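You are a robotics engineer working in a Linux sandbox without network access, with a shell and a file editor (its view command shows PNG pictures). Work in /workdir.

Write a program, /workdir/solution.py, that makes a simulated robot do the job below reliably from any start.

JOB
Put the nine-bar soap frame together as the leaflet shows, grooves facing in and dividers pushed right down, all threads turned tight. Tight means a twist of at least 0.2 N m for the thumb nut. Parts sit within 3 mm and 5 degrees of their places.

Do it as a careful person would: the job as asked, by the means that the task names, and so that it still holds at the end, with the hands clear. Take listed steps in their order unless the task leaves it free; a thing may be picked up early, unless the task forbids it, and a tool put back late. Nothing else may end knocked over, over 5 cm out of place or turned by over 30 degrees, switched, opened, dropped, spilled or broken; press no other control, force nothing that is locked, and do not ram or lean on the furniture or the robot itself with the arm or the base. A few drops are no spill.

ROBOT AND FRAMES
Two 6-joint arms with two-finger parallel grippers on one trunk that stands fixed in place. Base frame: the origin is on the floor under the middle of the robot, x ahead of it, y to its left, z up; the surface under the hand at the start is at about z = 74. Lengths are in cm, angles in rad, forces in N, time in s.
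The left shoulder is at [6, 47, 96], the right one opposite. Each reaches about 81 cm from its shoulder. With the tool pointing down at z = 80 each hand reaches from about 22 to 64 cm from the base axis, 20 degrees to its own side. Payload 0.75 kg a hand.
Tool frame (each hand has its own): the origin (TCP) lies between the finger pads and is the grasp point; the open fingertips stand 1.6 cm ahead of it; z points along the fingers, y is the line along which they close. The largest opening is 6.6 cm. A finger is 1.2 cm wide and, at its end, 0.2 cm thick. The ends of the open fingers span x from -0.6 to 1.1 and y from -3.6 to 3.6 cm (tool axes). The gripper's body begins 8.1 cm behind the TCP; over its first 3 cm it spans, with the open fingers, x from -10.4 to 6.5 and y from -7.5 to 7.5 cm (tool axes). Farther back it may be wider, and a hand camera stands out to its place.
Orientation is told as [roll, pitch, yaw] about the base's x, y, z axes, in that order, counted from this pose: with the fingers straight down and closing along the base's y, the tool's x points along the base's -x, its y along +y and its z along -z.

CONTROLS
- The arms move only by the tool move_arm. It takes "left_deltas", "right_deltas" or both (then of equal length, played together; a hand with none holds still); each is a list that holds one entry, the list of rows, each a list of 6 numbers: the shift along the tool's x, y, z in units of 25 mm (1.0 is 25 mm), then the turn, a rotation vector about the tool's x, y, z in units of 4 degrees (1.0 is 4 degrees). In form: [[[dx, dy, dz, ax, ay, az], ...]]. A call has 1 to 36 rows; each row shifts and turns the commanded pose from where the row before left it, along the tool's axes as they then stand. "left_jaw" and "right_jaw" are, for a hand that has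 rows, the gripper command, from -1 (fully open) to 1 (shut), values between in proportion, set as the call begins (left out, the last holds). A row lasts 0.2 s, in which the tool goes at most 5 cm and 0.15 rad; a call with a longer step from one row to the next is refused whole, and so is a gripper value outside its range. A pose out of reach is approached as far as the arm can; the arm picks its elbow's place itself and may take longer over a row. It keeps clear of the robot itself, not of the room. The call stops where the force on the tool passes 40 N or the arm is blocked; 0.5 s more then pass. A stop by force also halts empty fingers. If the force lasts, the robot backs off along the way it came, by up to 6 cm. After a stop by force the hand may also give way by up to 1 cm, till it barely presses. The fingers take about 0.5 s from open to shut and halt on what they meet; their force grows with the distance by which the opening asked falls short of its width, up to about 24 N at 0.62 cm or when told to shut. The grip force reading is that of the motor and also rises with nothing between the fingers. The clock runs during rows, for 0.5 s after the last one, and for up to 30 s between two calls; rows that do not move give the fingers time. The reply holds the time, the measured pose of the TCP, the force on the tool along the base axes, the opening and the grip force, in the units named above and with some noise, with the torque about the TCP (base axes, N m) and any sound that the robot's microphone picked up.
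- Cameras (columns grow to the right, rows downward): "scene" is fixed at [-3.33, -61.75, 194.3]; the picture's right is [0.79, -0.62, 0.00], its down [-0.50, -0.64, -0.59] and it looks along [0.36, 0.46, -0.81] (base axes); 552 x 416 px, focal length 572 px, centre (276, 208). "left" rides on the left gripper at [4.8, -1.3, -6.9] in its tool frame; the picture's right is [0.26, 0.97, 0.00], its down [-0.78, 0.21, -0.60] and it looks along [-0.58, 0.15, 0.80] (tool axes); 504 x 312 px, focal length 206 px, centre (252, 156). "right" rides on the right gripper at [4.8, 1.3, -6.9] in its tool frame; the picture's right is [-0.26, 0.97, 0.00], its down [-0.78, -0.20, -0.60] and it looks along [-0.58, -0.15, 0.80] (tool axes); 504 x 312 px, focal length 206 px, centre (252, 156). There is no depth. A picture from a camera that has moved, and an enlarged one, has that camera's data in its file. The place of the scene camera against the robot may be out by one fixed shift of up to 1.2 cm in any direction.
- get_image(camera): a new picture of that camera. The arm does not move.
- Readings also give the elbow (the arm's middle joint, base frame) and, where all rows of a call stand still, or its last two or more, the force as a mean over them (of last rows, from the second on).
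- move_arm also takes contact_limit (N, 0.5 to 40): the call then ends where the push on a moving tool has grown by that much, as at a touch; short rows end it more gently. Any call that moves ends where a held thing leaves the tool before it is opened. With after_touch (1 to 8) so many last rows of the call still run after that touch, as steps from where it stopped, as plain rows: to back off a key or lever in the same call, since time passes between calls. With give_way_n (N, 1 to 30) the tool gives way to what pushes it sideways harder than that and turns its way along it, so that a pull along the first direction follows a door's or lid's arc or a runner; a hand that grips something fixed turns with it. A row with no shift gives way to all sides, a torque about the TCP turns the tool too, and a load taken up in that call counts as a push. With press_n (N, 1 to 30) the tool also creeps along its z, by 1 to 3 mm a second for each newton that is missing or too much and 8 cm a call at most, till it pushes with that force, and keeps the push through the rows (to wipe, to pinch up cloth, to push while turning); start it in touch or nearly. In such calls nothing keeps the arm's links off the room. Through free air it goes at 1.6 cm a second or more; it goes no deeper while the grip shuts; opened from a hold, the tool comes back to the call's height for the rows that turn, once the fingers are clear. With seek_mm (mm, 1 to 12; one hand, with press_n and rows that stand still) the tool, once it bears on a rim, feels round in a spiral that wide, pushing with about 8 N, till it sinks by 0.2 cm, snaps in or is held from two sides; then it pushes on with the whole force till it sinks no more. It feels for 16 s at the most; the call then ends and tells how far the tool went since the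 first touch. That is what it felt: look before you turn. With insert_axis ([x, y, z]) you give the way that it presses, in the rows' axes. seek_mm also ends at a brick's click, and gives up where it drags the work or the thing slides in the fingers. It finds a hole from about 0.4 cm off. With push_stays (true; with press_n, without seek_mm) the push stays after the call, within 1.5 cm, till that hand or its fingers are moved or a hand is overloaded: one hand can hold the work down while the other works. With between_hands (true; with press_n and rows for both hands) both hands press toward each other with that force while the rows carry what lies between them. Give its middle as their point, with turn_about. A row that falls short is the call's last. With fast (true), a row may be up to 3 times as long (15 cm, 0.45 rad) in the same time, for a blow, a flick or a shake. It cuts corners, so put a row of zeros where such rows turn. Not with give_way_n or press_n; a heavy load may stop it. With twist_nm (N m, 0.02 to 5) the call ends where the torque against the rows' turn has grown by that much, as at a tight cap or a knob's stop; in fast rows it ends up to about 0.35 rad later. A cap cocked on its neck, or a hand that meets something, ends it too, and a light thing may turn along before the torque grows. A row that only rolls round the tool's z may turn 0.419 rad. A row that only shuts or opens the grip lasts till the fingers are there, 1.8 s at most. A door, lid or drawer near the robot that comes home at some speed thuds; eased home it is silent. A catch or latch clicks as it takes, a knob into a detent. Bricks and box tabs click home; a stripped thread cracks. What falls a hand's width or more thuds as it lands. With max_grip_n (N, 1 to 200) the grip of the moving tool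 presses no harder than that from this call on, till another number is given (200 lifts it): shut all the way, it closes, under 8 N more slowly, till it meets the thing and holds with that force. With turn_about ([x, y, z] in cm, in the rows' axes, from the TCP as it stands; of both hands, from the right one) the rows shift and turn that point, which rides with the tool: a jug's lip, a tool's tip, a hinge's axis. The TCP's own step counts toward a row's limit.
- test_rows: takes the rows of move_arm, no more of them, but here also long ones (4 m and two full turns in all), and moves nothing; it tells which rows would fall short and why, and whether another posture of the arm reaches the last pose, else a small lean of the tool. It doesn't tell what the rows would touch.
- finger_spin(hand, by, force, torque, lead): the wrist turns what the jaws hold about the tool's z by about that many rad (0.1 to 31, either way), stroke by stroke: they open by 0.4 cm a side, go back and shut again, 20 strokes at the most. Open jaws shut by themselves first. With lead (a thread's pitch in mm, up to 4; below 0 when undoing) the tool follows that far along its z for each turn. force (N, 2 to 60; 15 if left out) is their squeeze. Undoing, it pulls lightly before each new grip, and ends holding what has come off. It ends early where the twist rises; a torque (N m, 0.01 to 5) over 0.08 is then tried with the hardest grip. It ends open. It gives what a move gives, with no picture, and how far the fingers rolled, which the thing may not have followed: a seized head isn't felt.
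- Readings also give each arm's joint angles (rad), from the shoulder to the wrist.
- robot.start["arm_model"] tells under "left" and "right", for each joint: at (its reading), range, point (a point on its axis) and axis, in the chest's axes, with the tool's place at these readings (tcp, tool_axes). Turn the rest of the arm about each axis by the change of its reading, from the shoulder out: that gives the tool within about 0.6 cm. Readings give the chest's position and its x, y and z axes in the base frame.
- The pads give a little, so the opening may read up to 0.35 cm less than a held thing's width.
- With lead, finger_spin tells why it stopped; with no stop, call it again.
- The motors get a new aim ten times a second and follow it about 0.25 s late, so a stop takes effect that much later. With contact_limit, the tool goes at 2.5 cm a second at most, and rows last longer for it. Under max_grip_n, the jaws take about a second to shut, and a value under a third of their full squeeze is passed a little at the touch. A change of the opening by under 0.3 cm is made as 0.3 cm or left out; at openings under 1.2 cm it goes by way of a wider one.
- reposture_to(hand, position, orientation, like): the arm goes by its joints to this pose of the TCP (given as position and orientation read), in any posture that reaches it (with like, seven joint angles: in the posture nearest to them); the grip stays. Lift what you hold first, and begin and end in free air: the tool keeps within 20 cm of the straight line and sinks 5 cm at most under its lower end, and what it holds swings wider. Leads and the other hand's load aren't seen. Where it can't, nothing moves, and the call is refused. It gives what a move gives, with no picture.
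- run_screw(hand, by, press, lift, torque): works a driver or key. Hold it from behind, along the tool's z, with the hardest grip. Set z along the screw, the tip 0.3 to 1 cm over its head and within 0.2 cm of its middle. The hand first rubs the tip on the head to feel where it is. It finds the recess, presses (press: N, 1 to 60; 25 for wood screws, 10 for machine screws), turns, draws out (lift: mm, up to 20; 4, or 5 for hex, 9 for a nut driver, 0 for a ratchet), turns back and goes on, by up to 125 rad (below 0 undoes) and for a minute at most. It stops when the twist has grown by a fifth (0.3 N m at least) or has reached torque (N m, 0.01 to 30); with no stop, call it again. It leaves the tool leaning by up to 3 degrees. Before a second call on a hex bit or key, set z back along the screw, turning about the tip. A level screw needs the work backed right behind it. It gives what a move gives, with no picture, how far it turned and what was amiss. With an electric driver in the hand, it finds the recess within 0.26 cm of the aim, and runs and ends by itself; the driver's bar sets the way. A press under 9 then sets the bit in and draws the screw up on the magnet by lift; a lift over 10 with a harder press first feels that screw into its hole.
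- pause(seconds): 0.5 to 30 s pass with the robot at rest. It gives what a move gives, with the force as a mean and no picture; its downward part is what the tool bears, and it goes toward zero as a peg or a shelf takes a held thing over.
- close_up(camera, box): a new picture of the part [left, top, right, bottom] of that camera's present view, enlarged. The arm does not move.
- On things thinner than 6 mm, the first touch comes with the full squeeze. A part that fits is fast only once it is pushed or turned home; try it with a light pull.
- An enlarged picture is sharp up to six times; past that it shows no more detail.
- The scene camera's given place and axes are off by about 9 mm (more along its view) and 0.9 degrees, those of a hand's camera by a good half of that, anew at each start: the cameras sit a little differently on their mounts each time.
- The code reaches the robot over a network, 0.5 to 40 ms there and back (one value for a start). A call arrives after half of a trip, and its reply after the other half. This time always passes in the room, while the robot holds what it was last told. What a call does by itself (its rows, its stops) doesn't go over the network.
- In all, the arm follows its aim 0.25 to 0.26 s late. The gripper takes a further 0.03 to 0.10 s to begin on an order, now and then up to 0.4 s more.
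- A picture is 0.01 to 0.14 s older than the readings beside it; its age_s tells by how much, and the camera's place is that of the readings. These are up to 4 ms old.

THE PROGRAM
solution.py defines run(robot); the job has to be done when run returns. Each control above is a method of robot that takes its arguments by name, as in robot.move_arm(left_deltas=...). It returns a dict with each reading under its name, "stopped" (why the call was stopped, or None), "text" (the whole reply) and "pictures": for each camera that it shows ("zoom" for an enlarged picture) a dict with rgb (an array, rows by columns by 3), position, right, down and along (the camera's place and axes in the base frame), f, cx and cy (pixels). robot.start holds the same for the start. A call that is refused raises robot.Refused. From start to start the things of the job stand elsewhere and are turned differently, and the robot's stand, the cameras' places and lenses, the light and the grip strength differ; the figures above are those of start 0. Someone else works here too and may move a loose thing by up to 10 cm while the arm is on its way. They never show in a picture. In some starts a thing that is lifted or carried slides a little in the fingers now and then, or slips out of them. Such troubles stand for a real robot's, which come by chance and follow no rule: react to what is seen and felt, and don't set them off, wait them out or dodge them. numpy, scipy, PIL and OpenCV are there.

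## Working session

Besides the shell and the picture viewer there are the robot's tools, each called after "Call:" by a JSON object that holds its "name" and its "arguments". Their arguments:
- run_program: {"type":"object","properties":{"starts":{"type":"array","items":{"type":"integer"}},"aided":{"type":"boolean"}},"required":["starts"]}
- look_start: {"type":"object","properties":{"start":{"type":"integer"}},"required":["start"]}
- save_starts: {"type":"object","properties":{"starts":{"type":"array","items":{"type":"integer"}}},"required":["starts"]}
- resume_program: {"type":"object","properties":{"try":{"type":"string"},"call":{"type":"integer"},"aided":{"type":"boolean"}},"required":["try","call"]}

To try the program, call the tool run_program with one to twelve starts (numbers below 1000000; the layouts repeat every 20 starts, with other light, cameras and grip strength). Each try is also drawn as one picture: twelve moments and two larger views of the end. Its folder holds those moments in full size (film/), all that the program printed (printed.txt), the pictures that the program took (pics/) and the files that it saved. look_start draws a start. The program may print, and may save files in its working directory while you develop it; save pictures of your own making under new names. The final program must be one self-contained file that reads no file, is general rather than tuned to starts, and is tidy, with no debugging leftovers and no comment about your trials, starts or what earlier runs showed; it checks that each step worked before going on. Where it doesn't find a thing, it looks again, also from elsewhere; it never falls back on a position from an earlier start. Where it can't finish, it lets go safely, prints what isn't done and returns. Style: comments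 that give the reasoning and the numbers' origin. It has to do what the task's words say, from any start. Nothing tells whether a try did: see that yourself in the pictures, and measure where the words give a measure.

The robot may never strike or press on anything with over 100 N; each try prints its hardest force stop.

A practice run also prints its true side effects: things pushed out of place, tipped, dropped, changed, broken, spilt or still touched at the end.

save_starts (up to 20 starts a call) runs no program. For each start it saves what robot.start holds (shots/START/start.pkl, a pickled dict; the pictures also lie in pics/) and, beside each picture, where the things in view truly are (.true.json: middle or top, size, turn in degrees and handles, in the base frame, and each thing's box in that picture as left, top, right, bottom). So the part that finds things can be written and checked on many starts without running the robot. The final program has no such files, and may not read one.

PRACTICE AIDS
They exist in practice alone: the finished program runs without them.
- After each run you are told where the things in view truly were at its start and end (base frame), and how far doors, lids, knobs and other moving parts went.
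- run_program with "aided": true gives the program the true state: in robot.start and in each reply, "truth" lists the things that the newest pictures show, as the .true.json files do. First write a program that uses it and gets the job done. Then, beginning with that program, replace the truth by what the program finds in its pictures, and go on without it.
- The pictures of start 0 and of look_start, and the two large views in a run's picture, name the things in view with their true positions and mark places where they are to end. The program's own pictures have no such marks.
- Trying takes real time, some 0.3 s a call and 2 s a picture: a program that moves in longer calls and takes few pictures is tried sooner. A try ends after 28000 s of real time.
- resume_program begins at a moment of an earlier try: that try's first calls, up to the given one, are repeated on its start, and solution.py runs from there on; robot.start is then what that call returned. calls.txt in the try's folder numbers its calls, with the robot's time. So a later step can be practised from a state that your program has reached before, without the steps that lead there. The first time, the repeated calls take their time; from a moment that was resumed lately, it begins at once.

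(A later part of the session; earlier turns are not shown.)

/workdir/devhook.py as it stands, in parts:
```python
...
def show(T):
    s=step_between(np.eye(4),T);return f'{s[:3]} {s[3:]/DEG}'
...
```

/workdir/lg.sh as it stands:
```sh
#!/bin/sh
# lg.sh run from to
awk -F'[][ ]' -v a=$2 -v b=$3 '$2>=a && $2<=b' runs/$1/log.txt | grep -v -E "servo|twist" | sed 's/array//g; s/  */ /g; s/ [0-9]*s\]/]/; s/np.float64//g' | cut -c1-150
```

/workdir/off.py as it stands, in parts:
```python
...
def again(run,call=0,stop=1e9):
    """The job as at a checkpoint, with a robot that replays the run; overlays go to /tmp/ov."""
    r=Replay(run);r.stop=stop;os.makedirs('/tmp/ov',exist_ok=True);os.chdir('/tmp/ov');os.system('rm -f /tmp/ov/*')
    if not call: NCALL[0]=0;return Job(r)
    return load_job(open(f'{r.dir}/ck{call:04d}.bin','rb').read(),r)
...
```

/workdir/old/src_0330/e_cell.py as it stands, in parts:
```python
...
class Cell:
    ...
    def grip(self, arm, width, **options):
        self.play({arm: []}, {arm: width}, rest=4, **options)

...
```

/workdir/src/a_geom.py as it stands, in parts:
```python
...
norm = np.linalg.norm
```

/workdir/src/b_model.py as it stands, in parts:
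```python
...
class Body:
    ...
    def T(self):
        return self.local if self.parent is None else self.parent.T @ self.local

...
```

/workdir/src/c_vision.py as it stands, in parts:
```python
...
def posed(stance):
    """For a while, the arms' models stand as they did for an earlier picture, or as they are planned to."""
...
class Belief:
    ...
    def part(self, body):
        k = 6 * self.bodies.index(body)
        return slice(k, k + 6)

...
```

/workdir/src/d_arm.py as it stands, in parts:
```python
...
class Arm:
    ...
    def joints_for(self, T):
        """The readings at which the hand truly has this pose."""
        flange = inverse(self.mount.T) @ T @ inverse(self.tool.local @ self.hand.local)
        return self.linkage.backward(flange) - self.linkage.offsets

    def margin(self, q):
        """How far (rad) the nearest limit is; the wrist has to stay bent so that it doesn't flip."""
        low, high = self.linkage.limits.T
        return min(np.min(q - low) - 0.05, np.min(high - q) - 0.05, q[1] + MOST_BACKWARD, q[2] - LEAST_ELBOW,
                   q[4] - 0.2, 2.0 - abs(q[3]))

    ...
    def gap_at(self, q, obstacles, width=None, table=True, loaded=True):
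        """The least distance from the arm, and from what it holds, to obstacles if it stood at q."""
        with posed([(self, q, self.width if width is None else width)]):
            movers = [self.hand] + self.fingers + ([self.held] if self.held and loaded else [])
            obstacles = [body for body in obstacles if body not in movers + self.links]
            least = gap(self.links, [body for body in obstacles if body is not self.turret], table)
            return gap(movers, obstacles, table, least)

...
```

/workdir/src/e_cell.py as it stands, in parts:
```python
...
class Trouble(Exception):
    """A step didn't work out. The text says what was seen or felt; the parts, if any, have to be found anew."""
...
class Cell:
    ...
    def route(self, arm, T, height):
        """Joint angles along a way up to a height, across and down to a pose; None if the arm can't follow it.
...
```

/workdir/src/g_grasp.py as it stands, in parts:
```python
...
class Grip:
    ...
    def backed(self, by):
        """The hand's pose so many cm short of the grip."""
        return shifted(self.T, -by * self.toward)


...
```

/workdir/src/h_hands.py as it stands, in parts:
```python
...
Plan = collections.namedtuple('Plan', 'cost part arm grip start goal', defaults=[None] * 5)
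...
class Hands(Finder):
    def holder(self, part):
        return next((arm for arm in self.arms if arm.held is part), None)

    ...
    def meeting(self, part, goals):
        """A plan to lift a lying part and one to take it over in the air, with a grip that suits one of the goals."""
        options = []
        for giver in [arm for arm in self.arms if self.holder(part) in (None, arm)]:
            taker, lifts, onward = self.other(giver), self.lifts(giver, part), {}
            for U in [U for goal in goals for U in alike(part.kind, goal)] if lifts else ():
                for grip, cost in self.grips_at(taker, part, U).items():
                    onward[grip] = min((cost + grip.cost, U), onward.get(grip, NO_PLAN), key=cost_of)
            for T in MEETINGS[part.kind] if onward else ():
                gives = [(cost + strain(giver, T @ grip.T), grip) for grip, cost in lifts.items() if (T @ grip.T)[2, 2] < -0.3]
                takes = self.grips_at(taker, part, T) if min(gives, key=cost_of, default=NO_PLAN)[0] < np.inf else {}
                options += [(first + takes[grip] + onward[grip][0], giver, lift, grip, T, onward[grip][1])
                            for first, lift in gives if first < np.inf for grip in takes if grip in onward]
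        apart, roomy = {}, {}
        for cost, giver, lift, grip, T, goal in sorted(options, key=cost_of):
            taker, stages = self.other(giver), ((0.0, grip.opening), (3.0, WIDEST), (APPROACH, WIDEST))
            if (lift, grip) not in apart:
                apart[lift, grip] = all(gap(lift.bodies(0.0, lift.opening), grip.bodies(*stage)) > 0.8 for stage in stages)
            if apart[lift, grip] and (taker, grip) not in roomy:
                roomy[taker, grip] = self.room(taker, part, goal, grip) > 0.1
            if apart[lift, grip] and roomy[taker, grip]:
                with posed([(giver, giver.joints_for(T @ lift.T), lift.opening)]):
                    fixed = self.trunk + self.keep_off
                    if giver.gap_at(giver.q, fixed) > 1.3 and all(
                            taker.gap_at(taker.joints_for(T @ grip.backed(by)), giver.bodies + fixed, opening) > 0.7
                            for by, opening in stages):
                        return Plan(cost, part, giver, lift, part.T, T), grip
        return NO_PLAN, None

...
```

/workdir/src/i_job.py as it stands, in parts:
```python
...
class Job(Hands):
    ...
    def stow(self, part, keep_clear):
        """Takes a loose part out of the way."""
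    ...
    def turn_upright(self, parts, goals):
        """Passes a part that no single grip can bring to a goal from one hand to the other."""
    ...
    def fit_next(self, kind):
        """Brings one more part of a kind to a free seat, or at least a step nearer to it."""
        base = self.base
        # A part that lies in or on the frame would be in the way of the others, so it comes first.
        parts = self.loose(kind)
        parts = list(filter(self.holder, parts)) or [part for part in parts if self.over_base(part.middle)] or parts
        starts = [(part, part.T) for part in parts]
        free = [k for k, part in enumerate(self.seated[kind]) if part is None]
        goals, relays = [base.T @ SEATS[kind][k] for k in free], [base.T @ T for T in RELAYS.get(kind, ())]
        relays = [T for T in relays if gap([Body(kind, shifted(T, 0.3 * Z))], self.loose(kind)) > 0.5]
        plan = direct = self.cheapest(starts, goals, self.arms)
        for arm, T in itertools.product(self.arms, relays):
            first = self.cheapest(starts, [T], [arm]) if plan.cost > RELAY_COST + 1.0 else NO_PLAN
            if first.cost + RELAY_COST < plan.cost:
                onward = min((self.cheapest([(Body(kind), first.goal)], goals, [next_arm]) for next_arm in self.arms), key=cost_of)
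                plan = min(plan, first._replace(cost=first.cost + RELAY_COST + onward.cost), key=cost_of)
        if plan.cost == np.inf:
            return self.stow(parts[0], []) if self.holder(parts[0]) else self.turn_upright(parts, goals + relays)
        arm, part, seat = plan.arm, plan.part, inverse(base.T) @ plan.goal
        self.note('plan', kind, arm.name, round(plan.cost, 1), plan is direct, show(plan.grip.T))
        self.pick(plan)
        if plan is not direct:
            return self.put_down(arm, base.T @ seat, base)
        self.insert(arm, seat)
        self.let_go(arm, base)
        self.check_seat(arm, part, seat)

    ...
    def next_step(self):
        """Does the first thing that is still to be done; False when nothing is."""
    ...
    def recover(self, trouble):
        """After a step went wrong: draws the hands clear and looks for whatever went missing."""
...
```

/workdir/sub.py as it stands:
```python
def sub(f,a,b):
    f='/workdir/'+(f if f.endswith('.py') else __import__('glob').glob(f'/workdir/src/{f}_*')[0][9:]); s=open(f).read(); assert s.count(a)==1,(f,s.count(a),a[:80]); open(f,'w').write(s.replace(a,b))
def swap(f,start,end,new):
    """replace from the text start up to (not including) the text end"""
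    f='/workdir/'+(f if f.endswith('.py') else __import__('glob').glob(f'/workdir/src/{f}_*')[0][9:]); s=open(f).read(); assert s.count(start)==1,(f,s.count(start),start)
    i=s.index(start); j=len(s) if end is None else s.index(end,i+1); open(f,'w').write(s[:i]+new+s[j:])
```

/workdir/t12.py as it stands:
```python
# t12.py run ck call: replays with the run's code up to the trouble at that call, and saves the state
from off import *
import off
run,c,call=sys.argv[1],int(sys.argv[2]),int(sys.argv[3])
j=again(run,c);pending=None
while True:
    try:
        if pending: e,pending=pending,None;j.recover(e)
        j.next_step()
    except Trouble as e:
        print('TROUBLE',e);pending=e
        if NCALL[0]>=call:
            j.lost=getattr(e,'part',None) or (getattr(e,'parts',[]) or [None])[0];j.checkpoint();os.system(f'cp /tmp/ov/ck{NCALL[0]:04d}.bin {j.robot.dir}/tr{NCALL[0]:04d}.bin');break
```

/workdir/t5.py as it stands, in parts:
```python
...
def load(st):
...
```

```bash
cd /workdir && ./lg.sh 035_start200 335 440; echo; ./lg.sh 035_start211 380 425
```

```text
[340] judged {base: ([ 0.81, 0.79, 2889. ]), cross divider: ([ 0.7 , 0.65, 383. ])}
[340] check False [ 0.05 -0.08 0.06 0.05 -0.14 0.1 ]
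[340] seated cross divider [ 0.05 -0.08 0.06 0.05 -0.14 0.1 ] TRUE [42.1, 1.5, 78.1] y-90.0 t0
[340] checkpoint t 585.4
[340] plan bar left 0.1 True [-0.35 0. 1.8 ] [180. 0. 0.]
[343] judged {base: ([ 0.89, 0.84, 191. ]), bar: ([ 1. , 0.94, 100. ])}
[345] judged {base: ([ 0.99, 0.94, 84. ]), bar: ([ 0.46, 0.18, 118. ])}
[347] judged {bar: ([ 0.64, 0.09, 312. ])}
[347] TROUBLE a bar is not where it was
[360] relocated bar []
[360] plan bar left 0.1 True [-0.35 0. 1.8 ] [180. 0. 0.]
[362] judged {base: ([ 0.82, 0.8 , 287. ]), bar: ([ 1. , 0.94, 93. ])}
[364] judged {base: ([ 0.87, 0.67, 165. ]), bar: ([ 0.99, 0.94, 110. ])}
[367] shut bar 1.9 [-0.02 0.06 -0.12] [-0.03 -0.26 0.15]
[369] stand by right 0.7 True
[373] judged {base: ([ 0.85, 0.84, 1760. ]), bar: ([ 0.97, 0.96, 576. ])}
[373] over bar [ 0.04 -0.25 5.3 0.04 -0.25 5.3 ]
[377] judged {base: ([ 0.85, 0.83, 1663. ]), bar: ([ 0.97, 0.97, 525. ])}
[377] over bar [ 0.07 -0.03 3.24 0.07 -0.09 3.22]
[387] judged {base: ([ 0.83, 0.79, 1454. ]), bar: ([ 0.77, 0.69, 548. ])}
[387] entered [ 0.02 -0. 1.63 0.02 -0.05 1.57]
[389] down [-0.08 0.03 -0.14 -0.08 0.08 -0.05]
[395] judged {base: ([ 0.84, 0.8 , 1726. ]), bar: ([ 0.94, 0.93, 532. ])}
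[395] check False [-0.02 0.04 0.03 -0.02 0.03 0.04]
[395] seated bar [-0.02 0.04 0.03 -0.02 0.03 0.04] TRUE [38.7, 9.5, 80.8] y0.0 t0
[395] checkpoint t 692.9
[395] plan bar left 3.7 True [-1.56 0.35 2.03] [166.62 1.33 11.65]
[397] judged {base: ([ 0.81, 0.75, 110. ]), bar: ([ 0.98, 0.94, 133. ])}
[399] judged {base: ([ 0.87, 0.75, 50. ]), bar: ([ 0.99, 0.94, 162. ])}
[402] shut bar 2.01 [-0.02 0.07 -0.01] [-0.4 -0.01 -0.07]
[405] stand by right 0.78 True
[409] judged {base: ([ 0.8 , 0.75, 1921. ]), bar: ([ 0.98, 0.97, 434. ])}
[409] over bar [-0.03 0.01 4.24 -0.03 0.02 4.73]
[409] TROUBLE the bar has turned in the fingers so that it cannot be put in
[411] plan bar left 11.4 False [-1.54 0.07 2.22] [176.46 0.15 13.65]
[412] stand by right 0.82 True
[415] judged {base: ([ 0.84, 0.83, 2285. ]), bar: ([ 0.95, 0.94, 397. ])}
[424] judged {base: ([ 0.84, 0.81, 2571. ]), bar: ([ 0.96, 0.96, 547. ])}
[424] put down bar [39.16 4.37 80.84] TRUE [38.8, 4.3, 80.8] y-180.0 t0
[424] checkpoint t 773.1
[424] plan bar right 2.4 True [-2.76 0. 1.81] [178.25 0. 25.05]
[430] judged {base: ([ 0.81, 0.76, 464. ]), bar: ([ 0.97, 0.94, 64. ])}
[432] judged {base: ([ 0.79, 0.71, 459. ]), bar: ([ 0.89, 0.87, 71. ])}
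[438] shut bar 1.9 [ 0.01 0.02 -0.06] [ 0.18 -0.01 -0.14]
[440] stand by left 0.61 True

[381] judged {base: ([ 0.83, 0.81, 1265. ]), bar: ([ 0.91, 0.89, 381. ])}
[381] entered [-0.05 -0.03 0.95 -0.05 -0.07 0.96]
[383] down [-0.13 -0.09 -0.04 -0.13 -0.11 0.14]
[389] judged {base: ([ 0.83, 0.81, 1714. ]), bar: ([ 0.97, 0.93, 401. ])}
[389] check False [-0.12 -0.07 0.03 -0.12 -0.08 0.04]
[389] seated bar [-0.12 -0.07 0.03 -0.12 -0.08 0.04] TRUE [29.8, -2.9, 80.8] y-90.0 t0
[389] checkpoint t 692.4
[389] plan bar left 4.5 True [-2.56 -0.35 2.03] [-166.62 1.33 -11.65]
[392] judged {base: ([ 0.94, 0.91, 177. ]), bar: ([ 0.94, 0.92, 83. ])}
[394] judged {base: ([ 0.93, 0.86, 92. ]), bar: ([ 0.79, 0.76, 62. ])}
[397] shut bar 1.89 [-0.05 0.06 -0.02] [ 0.03 -0.08 0.08]
[400] stand by right 0.78 True
[404] judged {base: ([ 0.76, 0.73, 1373. ]), bar: ([ 0.88, 0.87, 382. ])}
[404] over bar [-0.26 0.21 4.79 -0.26 0.02 4.87]
[404] TROUBLE the bar has turned in the fingers so that it cannot be put in
[405] plan bar left 8.7 False [-2.62 -0.09 2.15] [-174.74 0.62 -11.56]
[407] stand by right 0.78 True
[411] judged {base: ([ 0.86, 0.79, 1604. ]), bar: ([ 0.88, 0.86, 250. ])}
[419] judged {base: ([ 0.83, 0.77, 2072. ]), bar: ([ 0.89, 0.88, 327. ])}
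[419] put down bar [38.09 -3.23 80.83] TRUE [37.8, -2.9, 80.8] y-90.0 t0
[419] checkpoint t 765.9
[419] plan bar right 0.8 True [0.87 0. 1.92] [179.56 0. -12.56]
[423] judged {base: ([ 0.81, 0.68, 572. ]), bar: ([ 0.93, 0.91, 109. ])}
[425] judged {base: ([ 0.8 , 0.66, 634. ]), bar: ([ 0.93, 0.91, 117. ])}
```

```bash
cd /workdir && ./lg.sh 035_start212 400 450; echo; ./lg.sh 035_start213 18 60;  echo; ./lg.sh 035_start214 436 465; echo;  ./lg.sh 035_start219 455 475
```

```text
[400] down [-0.17 -0.12 -0. -0.17 -0.09 0.19]
[406] judged {base: ([ 0.82, 0.81, 1811. ]), bar: ([ 0.95, 0.94, 423. ])}
[406] check False [-0.09 -0.05 0.07 -0.09 -0.11 0.04]
[406] seated bar [-0.09 -0.05 0.07 -0.09 -0.11 0.04] TRUE [30.1, -2.4, 80.8] y-91.0 t0
[406] checkpoint t 689.8
[408] judged {base: ([ 0.98, 0.96, 90. ]), bar: ([ 0.95, 0.75, 39. ])}
[410] judged {base: ([ 1. , 0.82, 22. ]), bar: ([ 0.96, 0.83, 51. ])}
[413] shut bar 1.08 [-0.03 0.01 -0.05] [ 0.16 -0.1 -0.02]
[416] stand by right 0.71 True
[420] judged {base: ([ 0.83, 0.78, 1625. ]), bar: ([ 0.96, 0.87, 250. ])}
[420] handover left 2.3 [0.51 0.96 0.61] [90.34 6.09 6.28] [4.56 0. 1.82] [ -0. -172. -0.] [29.79 -7.63 95.58] [43.95 11.78 28.43]
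[422] TROUBLE the left arm has no clear way to [30. -7. 97.]
[428] TROUBLE a bar is not where it was
[442] relocated bar []
[444] judged {bar: ([ 1. , 0.83, 50. ])}
[446] judged {bar: ([ 0.98, 0.82, 63. ])}

[20] found []
[20] checkpoint t 28.0
[20] base goal [32.55 -1.05 74. ] [ 0. 0. 90.] [nut]
[22] judged {base: ([ 0.96, 0.9 , 196. ]), nut: ([ 0.97, 0.89, 44. ])}
[24] judged {base: ([ 0.95, 0.86, 158. ]), nut: ([ 0.96, 0.91, 51. ])}
[27] shut nut 2.42 [-0.01 0.05 -0.06] [-0.08 -0.09 0.09]
[29] stand by right 0.08 True
[32] judged {nut: ([ 0.82, 0.78, 154. ])}
[35] TROUBLE the arm was stopped: a pose was out of reach
[37] base goal [32.55 -1.03 74. ] [ 0. 0. 90.] []
[42] TROUBLE a nut is not where it was
[55] relocated nut []
[55] base goal [32.55 -1.02 74. ] [ 0. 0. 90.] []
[57] judged {base: ([ 0.85, 0.77, 406. ])}
[59] judged {base: ([ 0.87, 0.84, 407. ])}

[436] judged {base: ([ 0.86, 0.8 , 1305. ]), nut: ([ 0.82, 0.78, 284. ])}
[436] check False [0.01 0.02 0.65 0.01 0.02 0.65]
[436] seated nut [ 0.02 -0. 0.65 0.02 -0. 0.65] TRUE [32.6, -9.5, 82.8] y3.0 t0
[436] checkpoint t 762.8
[436] plan nut right 0.3 True [0.09 0.09 2.22] [-66.03 159.41 4.62]
[438] judged {base: ([ 0.91, 0.89, 214. ]), nut: ([ 0. , 0.09, 44. ])}
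[441] judged {base: ([ 0.9 , 0.85, 750. ]), nut: ([ 0.01, 0.02, 350. ])}
[441] TROUBLE a nut is not where it was
[455] relocated nut []
[455] plan nut right 0.3 True [0.13 0.03 2.22] [-22.46 170.59 1.57]
[457] judged {base: ([ 1. , 0.86, 43. ]), nut: ([ 0.94, 0.88, 44. ])}
[459] judged {nut: ([ 0.91, 0.86, 46. ])}
[463] shut nut 2.48 [-0.08 0.03 -0. ] [-0.01 -0.09 -0.21]
[465] stand by left 0.7 True

[455] judged {base: ([ 0.82, 0.79, 1249. ]), nut: ([ 0.86, 0.83, 207. ])}
[455] check False [0.02 0.01 0.62 0.02 0.01 0.62]
[455] seated nut [ 0.01 -0.02 0.62 0.01 -0.02 0.62] TRUE [32.5, -9.9, 82.8] y94.0 t0
[455] checkpoint t 803.8
[455] plan nut right 0.3 True [0.09 0.09 2.22] [-66.03 159.41 4.62]
[457] judged {base: ([ 0.96, 0.92, 136. ]), nut: ([ 0. , 0.1, 40. ])}
[460] judged {base: ([ 0.89, 0.83, 468. ]), nut: ([ 0.01, 0.02, 318. ])}
[460] TROUBLE a nut is not where it was
[474] relocated nut []
[474] plan nut right 0.3 True [ 0.13 -0.03 2.22] [ 22.46 170.59 -1.57]
```

```bash
cd /workdir && cat > /tmp/p.py <<'E'
import pickle,sys,numpy as np
def track(run,name,lo=0,hi=9999,thr=0.4):
    f=open(f'/workdir/runs/{run}/replies.pkl','rb');known=[]
    while True:
        try: n,c,k,r=pickle.load(f)
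        except EOFError: break
        t=r.get('truth') or []
        t=t['things'] if isinstance(t,dict) else t
        for x in t:
            if x['name']==name:
                p=np.array(x['centre'])
                if not any(np.linalg.norm(p-q)<thr for q in known):
                    known.append(p)
                    if lo<=n<=hi: print(run,n,c,x['centre'],x['yaw'],x['tilt'],'L',r.get('left_position'),'R',r.get('right_position'))
track('035_start214','thumb nut',0,460)
print()
track('035_start219','thumb nut',0,475)
print()
track('035_start213','thumb nut',0,60)
print()
track('035_start212','clamp bar',400,460)
E
python3 - < /tmp/p.py | cut -c1-170
```

```text
035_start214 0 start [36.0, -31.8, 75.6] -29.0 0 L [36.07, 21.21, 104.42] R [27.43, -9.38, 106.1]
035_start214 0 start [39.7, -20.1, 75.6] 90.0 0 L [36.07, 21.21, 104.42] R [27.43, -9.38, 106.1]
035_start214 0 start [39.7, -24.9, 75.6] 90.0 0 L [36.07, 21.21, 104.42] R [27.43, -9.38, 106.1]
035_start214 0 start [34.2, -25.1, 75.0] -165.0 40 L [36.07, 21.21, 104.42] R [27.43, -9.38, 106.1]
035_start214 413 move_arm [35.9, -31.5, 79.2] -29.0 0 L [47.4, 4.35, 88.7] R [36.13, -31.55, 80.48]
035_start214 415 move_arm [32.5, -9.6, 86.3] 1.0 1 L [33.3, 40.18, 105.87] R [32.6, -9.42, 87.54]
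035_start214 420 move_arm [32.7, -9.5, 84.1] 2.0 1 L [45.15, 10.53, 103.21] R [32.75, -9.35, 85.31]
035_start214 424 move_arm [32.6, -9.4, 83.5] 3.0 0 L [45.14, 10.54, 103.2] R [32.71, -9.3, 84.67]
035_start214 425 move_arm [32.6, -9.5, 83.1] 2.0 1 L [45.14, 10.54, 103.2] R [32.68, -9.38, 84.28]
035_start214 437 move_arm [44.6, -23.4, 75.6] 86.0 0 L [45.13, 10.55, 103.24] R [39.56, -20.31, 83.77]
035_start214 438 get_image [45.1, -23.8, 75.6] 86.0 0 L None R None
035_start214 439 close_up [45.5, -24.0, 75.6] 86.0 0 L None R None

035_start219 0 start [37.1, -14.7, 75.6] 169.0 0 L [30.59, 17.8, 107.6] R [27.61, -8.92, 107.71]
035_start219 0 start [39.7, -20.1, 75.6] 90.0 0 L [30.59, 17.8, 107.6] R [27.61, -8.92, 107.71]
035_start219 0 start [39.7, -24.9, 75.6] 90.0 0 L [30.59, 17.8, 107.6] R [27.61, -8.92, 107.71]
035_start219 0 start [41.9, -38.8, 74.8] -158.0 0 L [30.59, 17.8, 107.6] R [27.61, -8.92, 107.71]
035_start219 432 move_arm [39.5, -20.1, 79.1] 90.0 0 L [33.23, 40.39, 106.13] R [39.69, -19.81, 80.57]
035_start219 433 move_arm [32.7, -10.1, 86.9] 93.0 0 L [33.24, 40.39, 106.13] R [32.77, -9.68, 88.44]
035_start219 438 move_arm [32.5, -9.7, 84.2] 94.0 1 L [45.34, 10.52, 103.05] R [32.64, -9.32, 85.74]
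035_start219 444 move_arm [32.5, -10.0, 83.4] 94.0 1 L [45.35, 10.49, 103.07] R [32.59, -9.56, 84.93]
035_start219 445 move_arm [32.5, -9.9, 82.8] 94.0 0 L [45.35, 10.48, 103.07] R [32.62, -9.5, 84.35]
035_start219 456 move_arm [45.0, -21.8, 75.6] 91.0 0 L [45.35, 10.45, 103.05] R [39.42, -24.65, 83.78]

035_start213 0 start [42.9, -40.9, 74.8] -67.0 0 L [32.63, 13.83, 103.09] R [37.48, -18.53, 100.55]
035_start213 0 start [29.7, -25.1, 75.6] 90.0 0 L [32.63, 13.83, 103.09] R [37.48, -18.53, 100.55]
035_start213 0 start [29.7, -29.9, 75.6] 90.0 0 L [32.63, 13.83, 103.09] R [37.48, -18.53, 100.55]
035_start213 7 get_image [27.3, -4.0, 74.8] -165.0 0 L None R None
035_start213 28 move_arm [27.4, -3.9, 77.7] -172.0 1 L [27.51, -3.8, 79.27] R [44.5, -36.07, 98.56]
035_start213 29 move_arm [22.2, 37.6, 78.0] -126.0 0 L [22.44, 37.64, 79.37] R [44.51, -36.05, 98.59]
035_start213 33 move_arm [22.3, 37.8, 75.7] -125.0 1 L [22.61, 38.0, 76.98] R [27.17, 20.82, 87.43]
035_start213 35 move_arm [22.3, 37.9, 75.3] -125.0 1 L [22.67, 38.1, 76.63] R [27.16, 20.83, 87.44]
035_start213 37 move_arm [22.1, 38.0, 81.1] -125.0 0 L [22.24, 37.84, 82.45] R [27.16, 20.83, 87.45]
035_start213 38 move_arm [28.4, 50.4, 78.1] -36.0 2 L [28.66, 50.7, 79.64] R [27.14, 20.84, 87.43]
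035_start213 39 move_arm [28.5, 50.5, 74.8] -36.0 0 L [28.7, 51.02, 76.28] R [27.15, 20.83, 87.43]

035_start212 414 move_arm [33.6, 37.8, 79.2] -81.0 104 L [33.1, 38.29, 80.07] R [7.67, -4.04, 102.7]
035_start212 415 move_arm [30.5, 9.9, 94.7] 79.0 134 L [31.01, 9.07, 95.9] R [7.68, -4.04, 102.71]
035_start212 416 move_arm [30.1, 7.6, 95.0] 90.0 136 L [30.81, 6.94, 96.28] R [7.68, -4.04, 102.71]
035_start212 422 move_arm [33.2, 40.8, 104.8] 90.0 135 L [33.91, 40.15, 105.53] R [33.5, -40.01, 105.26]
035_start212 424 move_arm [53.7, 47.1, 78.9] 180.0 136 L [54.57, 48.31, 79.83] R [33.51, -39.99, 105.35]
035_start212 425 move_arm [54.0, 47.1, 75.2] 180.0 135 L [54.88, 48.37, 76.18] R [33.51, -39.99, 105.36]
035_start212 427 move_arm [53.9, 46.2, 75.0] 180.0 90 L [54.82, 48.12, 79.14] R [33.51, -39.99, 105.38]
035_start212 453 move_arm [53.9, 46.3, 78.2] 180.0 90 L [53.03, 46.46, 79.32] R [33.47, -39.97, 105.48]
035_start212 454 move_arm [35.6, -0.5, 95.1] 179.0 134 L [35.0, 0.45, 96.47] R [33.47, -39.97, 105.48]
```

```bash
cd /workdir && cat off.py | head -60; cat views.py | head -40; ls runs/035_start212/*.bin | tail -32 | head -16
```

```text
# offline: load a checkpoint as `job`
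import glob,os,sys
_src=''.join(open(f).read() for f in sorted(glob.glob(os.environ.get('SRC','/workdir/src')+'/[a-y]_*.py')))+open('/workdir/devhook.py').read().replace("open('log.txt','w')","sys.stdout")
exec(compile(_src,'sol','exec'))
def ck(run,call): return load_job(open(glob.glob(f'/workdir/runs/*{run}*/ck{call:04d}.bin')[0],'rb').read(),None)
OFFLINE=True
from PIL import Image
class Done(Exception): pass
class Replay:
    """Plays a run's recorded replies back; at(call) sets where to go on."""
    def __init__(s,run):
        s.dir=sorted(glob.glob(f'/workdir/runs/*{run}*'))[-1];s.log={};f=open(s.dir+'/replies.pkl','rb');s.sums=None;s.stop=1e9
        while True:
            try: e=pickle.load(f)
            except EOFError: break
            s.log[e[0] if e[1]!='start' else 'start']=e
    def full(s,r):
        if s.sums is None and r['pictures']:
            p=s.dir+'/sums.pkl'
            if not os.path.exists(p): pickle.dump({int(np.asarray(Image.open(f).convert('RGB')).sum()):f for f in glob.glob(s.dir+'/pics/*.png')},open(p,'wb'))
            s.sums=pickle.load(open(p,'rb'))
        return {**r,'pictures':{n:{**p,'rgb':np.asarray(Image.open(s.sums[p['rgb']]).convert('RGB'))} for n,p in r['pictures'].items()}}
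    @property
    def start(s): return s.full(s.log['start'][3])
    def __getattr__(s,n):
        def f(**k):
            e=s.log.get(NCALL[0])
            if not e or e[1]!=n or NCALL[0]>s.stop: raise Done(f'{NCALL[0]}: asked {n}, recorded {e and e[1]}')
            return s.full(e[3])
        return f
def again(run,call=0,stop=1e9):
    """The job as at a checkpoint, with a robot that replays the run; overlays go to /tmp/ov."""
    r=Replay(run);r.stop=stop;os.makedirs('/tmp/ov',exist_ok=True);os.chdir('/tmp/ov');os.system('rm -f /tmp/ov/*')
    if not call: NCALL[0]=0;return Job(r)
    return load_job(open(f'{r.dir}/ck{call:04d}.bin','rb').read(),r)
def cks(run): return [int(f[-8:-4]) for f in sorted(glob.glob(f'/workdir/runs/*{run}*/ck*.bin'))]
Replay.Refused=ZeroDivisionError
def upgrade(j):
    if not hasattr(j,'twists'): j.twists={}
    if not hasattr(j,'trunk'):
        for a in j.arms: a.turret=Body('turret',a.shoulder);a.goal=None;a.failures=[]
        j.trunk=[Body('platform')]+[a.turret for a in j.arms];j.backdrop=[Body('floor',flat(j.front,0,74))]
# views.py: helper: the job at a trouble, with the pictures that its relocation took
from off import *
import off
def at_trouble(run,call):
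    """state just after the trouble at that call (cached)"""
    r=Replay(run);p=f'{r.dir}/tr{call:04d}.bin'
    os.makedirs('/tmp/ov',exist_ok=True);os.chdir('/tmp/ov')
    if not os.path.exists(p):
        src=f'/workdir/old/src_{run[:3]}'
        os.system(f'cd /workdir; SRC={src} python3 t12.py {run} {max(c for c in cks(run) if c<call)} {call} > /dev/null')
    j=load_job(open(p,'rb').read(),r)
    for k,v in dict(headings={},gone=[],searches=0).items(): j.__dict__.setdefault(k,v)
    return j,r
def recorded_views(j,r,last):
    cams={v:k for k,v in j.cameras.items()};views=[]
    while NCALL[0]<last:
        e=r.log[NCALL[0]+1]
        if e[1] in('get_image','close_up'):
            p=list(j.call(e[1],**e[2])['pictures'].values())[0];cam=cams[e[2]['camera']]
            for arm in j.arms:
                if arm.camera is cam: arm.take_picture(p)
            views.append(View(p,cam,j.stance()));views[-1].n=NCALL[0]
        else: j.call(e[1])
    return views
def truth(j,kind): return [(t['centre'],t['yaw'],t['tilt']) for t in truth_list(j.last) if KIND.get(t['name'])==kind]
def case(run,call,last):
    j,r=at_trouble(run,call);lost=j.lost or next(a.held for a in j.arms if a.held)
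    for a in j.arms:
        if a.held is lost: lost.hand_to(None);a.held=None
    j.seated[lost.kind]=[None if p is lost else p for p in j.seated[lost.kind]]
    j.drop(lost);j.distrust(.08);views=recorded_views(j,r,last);j.take_in(views,j.things)
    return j,views,lost
runs/035_start212/ck0020.bin
runs/035_start212/ck0045.bin
runs/035_start212/ck0065.bin
runs/035_start212/ck0101.bin
runs/035_start212/ck0157.bin
runs/035_start212/ck0187.bin
runs/035_start212/ck0209.bin
runs/035_start212/ck0239.bin
runs/035_start212/ck0271.bin
runs/035_start212/ck0304.bin
runs/035_start212/ck0335.bin
runs/035_start212/ck0369.bin
runs/035_start212/ck0406.bin
runs/035_start212/ck0470.bin
runs/035_start212/ck0485.bin
runs/035_start212/ck0517.bin
```

```bash
cd /workdir && cat > /tmp/p.py <<'E'
from off import *
j=again('035_start212',406)
_t=Cell.travel
def travel(self,arm,T,widths=()):
    if NCALL[0]>=420:
        q=arm.joints_for(T)
        print('from',show(arm.hand.T),arm.q,'\nto',show(T),q,'margin',arm.margin(q))
        for b in self.obstacles:
            g=arm.gap_at(q,[b],table=False)
            if g<3: print('  goal gap',b,b.at,g)
        for h in (96,99,105): 
            p=self.route(arm,T,h);print(h,p and len(p),p and [round(arm.gap_at(x,self.obstacles),1) for x in p])
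    return _t(self,arm,T,widths)
Cell.travel=travel
try:
    j.next_step()
except Trouble as t: print('T',t)
for k in range(1):
    try:
        j.recover(Trouble('x')); j.next_step()
    except (Trouble,Done) as t: print('T',t)
E
OPENBLAS_NUM_THREADS=1 python3 - < /tmp/p.py 2>&1 | cut -c1-250 | tail -40
```

```text
[408 18s] judged {base: array([ 0.98,  0.96, 90.  ]), bar: array([ 0.95,  0.75, 39.  ])}
[410 18s] judged {base: array([ 1.  ,  0.82, 22.  ]), bar: array([ 0.96,  0.83, 51.  ])}
[413 18s] shut bar 1.08 [-0.03  0.01 -0.05] [ 0.16 -0.1  -0.02]
[416 19s] stand by right 0.71 True
[420 20s] judged {base: array([   0.83,    0.78, 1625.  ]), bar: array([  0.96,   0.87, 250.  ])}
[420 27s] handover left 2.3 [0.51 0.96 0.61] [90.34  6.09  6.28] [4.56 0.   1.82] [  -0. -172.   -0.] [29.79 -7.63 95.58] [43.95 11.78 28.43]
from [30.99  7.56 95.86] [101.99 -95.41 -34.79] [-0.76  0.71  1.02 -0.68  1.87 -2.46] 
to [30.1  -7.16 96.69] [131.5   39.12  23.67] [-1.24  0.42  1.49  0.51  0.54  0.93] margin 0.33924009117290405
  goal gap finger+ [ 21.2   -4.73 109.17] -1.7370253322918447
  goal gap finger- [ 27.37  -6.91 108.67] -1.1697552526701411
96 None None
99 None None
105 None None
T the left arm has no clear way to [30. -7. 97.]
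from [ 33.71  40.8  105.49] [101.37 -95.62 -33.45] [-0.08  0.21  1.51 -0.28  2.17 -1.78] 
to [54.25 48.68 79.86] [135.03   3.94   9.64] [ 0.33  0.77  1.5  -0.9   1.17 -2.4 ] margin 0.3985655994028478
  goal gap room [28.75  0.   74.  ] 1.4262841186317061
96 27 [5.0, 5.0, 5.0, 5.0, 5.0, 5.0, 5.0, 5.0, 5.0, np.float64(4.8), np.float64(4.0), np.float64(3.3), np.float64(2.6), np.float64(2.2), np.float64(1.8), np.float64(1.6), np.float64(1.4), np.float64(1.5), np.float64(1.4), np.float64(1.4), np.float64(
99 29 [5.0, 5.0, 5.0, 5.0, 5.0, 5.0, 5.0, 5.0, 5.0, 5.0, np.float64(4.4), np.float64(3.6), np.float64(3.0), np.float64(2.4), np.float64(1.9), np.float64(1.6), np.float64(1.5), np.float64(1.4), np.float64(1.4), np.float64(1.4), np.float64(1.4), np.flo
105 32 [5.0, 5.0, 5.0, 5.0, 5.0, 5.0, 5.0, 5.0, 5.0, 5.0, np.float64(4.7), np.float64(4.0), np.float64(3.3), np.float64(2.7), np.float64(2.1), np.float64(1.8), np.float64(1.6), np.float64(1.5), np.float64(1.5), np.float64(1.5), np.float64(1.4), np.fl
T a bar is not where it was
```

```bash
cd /workdir && python3 - <<'E'
from sub import *
sub('h',"""                    if giver.gap_at(giver.q, fixed) > 1.3 and all(
                            taker.gap_at(taker.joints_for(T @ grip.backed(by)), giver.bodies + fixed, opening) > 0.7
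                            for by, opening in stages):
                        return Plan(cost, part, giver, lift, part.T, T), grip
""","""                    free = giver.gap_at(giver.q, fixed) > 1.3 and all(
                        taker.gap_at(taker.joints_for(T @ grip.backed(by)), giver.bodies + fixed, opening) > 0.7
                        for by, opening in stages)
                # The giver's wrist must also be able to turn the part from how it is to how it has to be.
                with posed([(giver, giver.joints_for(part.T @ lift.T), lift.opening)]):
                    if free and self.route(giver, T @ lift.T, T[2, 3]):
                        return Plan(cost, part, giver, lift, part.T, T), grip
""")
sub('i',"""            return self.stow(parts[0], []) if self.holder(parts[0]) else self.turn_upright(parts, goals + relays)
""","""            held_upright = self.holder(parts[0]) and self.holder(parts[0]).grip.toward[2] < -0.5
            return self.stow(parts[0], []) if held_upright else self.turn_upright(parts, goals + relays)
""")
E
cat > /tmp/p.py <<'E'
from off import *
j=again('035_start212',406)
try:
    j.next_step()
except (Trouble,Done) as t: print('T',t)
E
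OPENBLAS_NUM_THREADS=1 python3 - < /tmp/p.py 2>&1 | cut -c1-250 | tail -8; cat t14.py | head -30; (OPENBLAS_NUM_THREADS=1 timeout 500 python3 dry.py 3 12 > o1.txt 2>&1 &  OPENBLAS_NUM_THREADS=1 timeout 500 python3 dry.py 6 15 > o2.txt 2>&1; wait); cat o1.txt o2.txt
```

```text
[408 15s] judged {base: array([ 0.98,  0.96, 90.  ]), bar: array([ 0.95,  0.75, 39.  ])}
[410 15s] judged {base: array([ 1.  ,  0.82, 22.  ]), bar: array([ 0.96,  0.83, 51.  ])}
[413 15s] shut bar 1.08 [-0.03  0.01 -0.05] [ 0.16 -0.1  -0.02]
[416 16s] stand by right 0.71 True
[420 17s] judged {base: array([   0.83,    0.78, 1625.  ]), bar: array([  0.96,   0.87, 250.  ])}
[420 24s] handover left 2.5 [0.51 0.96 0.61] [90.34  6.09  6.28] [-4.56  0.    1.82] [179.56   0.    12.56] [30.37  0.21 95.58] [ 40.73 -23.51 -56.77]
T 423: asked move_arm, recorded pause
# dry run with one part put in an odd pose: t14.py layout:kind:roll:dx ...
from dry import *
import off
for a in sys.argv[1:]:
    st,kind,roll,dx=a.split(':');kind=kind.replace('_',' ');roll=float(roll)*DEG
    t0=time.time();j=Dry(int(st));p=max(j.all_of(kind),key=lambda b:b.at[0]);rack=p.parent;p.hand_to(None)
    m=p.middle+float(dx)*X
    p.put(flat(m[0],m[1],74+middle_height(kind,roll)+(0.8 if float(dx)==0 else 0),yaw_of(p.T))@rolled(kind,roll))
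    goal=sum(len(SEATS[k]) for k in ORDER[:ORDER.index(kind)+1])
    _n=j.next_step;j.next_step=lambda:j.progress()<goal and _n()
    j.relocate=lambda lost:None
    try: j.work()
    except Exception: j.out.append(traceback.format_exc()[-500:])
    print(a,p.middle,'done',j.progress(),'of',goal,f'{time.time()-t0:.0f}s',flush=True)
    for l in dict.fromkeys(j.out):
        if l.startswith(('TROUBLE','HIT','Trace','handover')) or 'Error' in l: print('   ',l[:500 if 'Error' in l else 130])
3 done 18 moves 361 92s [ 32.8 -13.9] -90 over 1.0 sL2.7 sL6.6 eR0.1 eR0.1 lL2.7 lL4.1 cR0.1 cR0.1 bR0.1 bR5.5 nR0.0 nR0.0 nR0.0 nR0.7
    handover left 0.5 [-1.87  1.07  0.6 ] [  -8.61  123.13 -123.13] [2.35 0.   1.8 ] [  0. 180.   0.] [36.    0.42 95.58] [45.  0.  0.]
12 done 18 moves 380 89s [37.8 -2.6] -90 over 1.0 sL0.1 sL2.4 eR0.1 eR4.7> eL0.6 lL0.4 lL0.8 cR0.1 cR0.4 bL0.1 bR2.1 nR0.0 nL0.0 nR0.0 nR4.0> nL0.0
    handover left 2.1 [-0.44  0.97  0.6 ] [  -8.61 -123.13  123.13] [-3.87  0.    1.92] [  0. 172.   0.] [36.   -7.58 95.58] [45.  0.  0.]
6 done 18 moves 366 73s [37.8 -1.5] -90 over 1.0 sL0.2 sL2.0 eR0.1 eR4.7> eL0.5 lL0.2 lL0.5 cR0.1 cR0.5 bL0.0 bL2.0 nR0.0 nR0.0 nR1.3 nR4.0> nL0.0
15 done 18 moves 367 78s [37.8 -2.5] -90 over 1.0 sL0.1 sL2.3 eR0.1 eR4.7> eL0.6 lL0.4 lL0.8 cR0.1 cR0.4 bL0.0 bL2.5 nR0.0 nR0.0 nR1.2 nR4.0> nL0.0
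```

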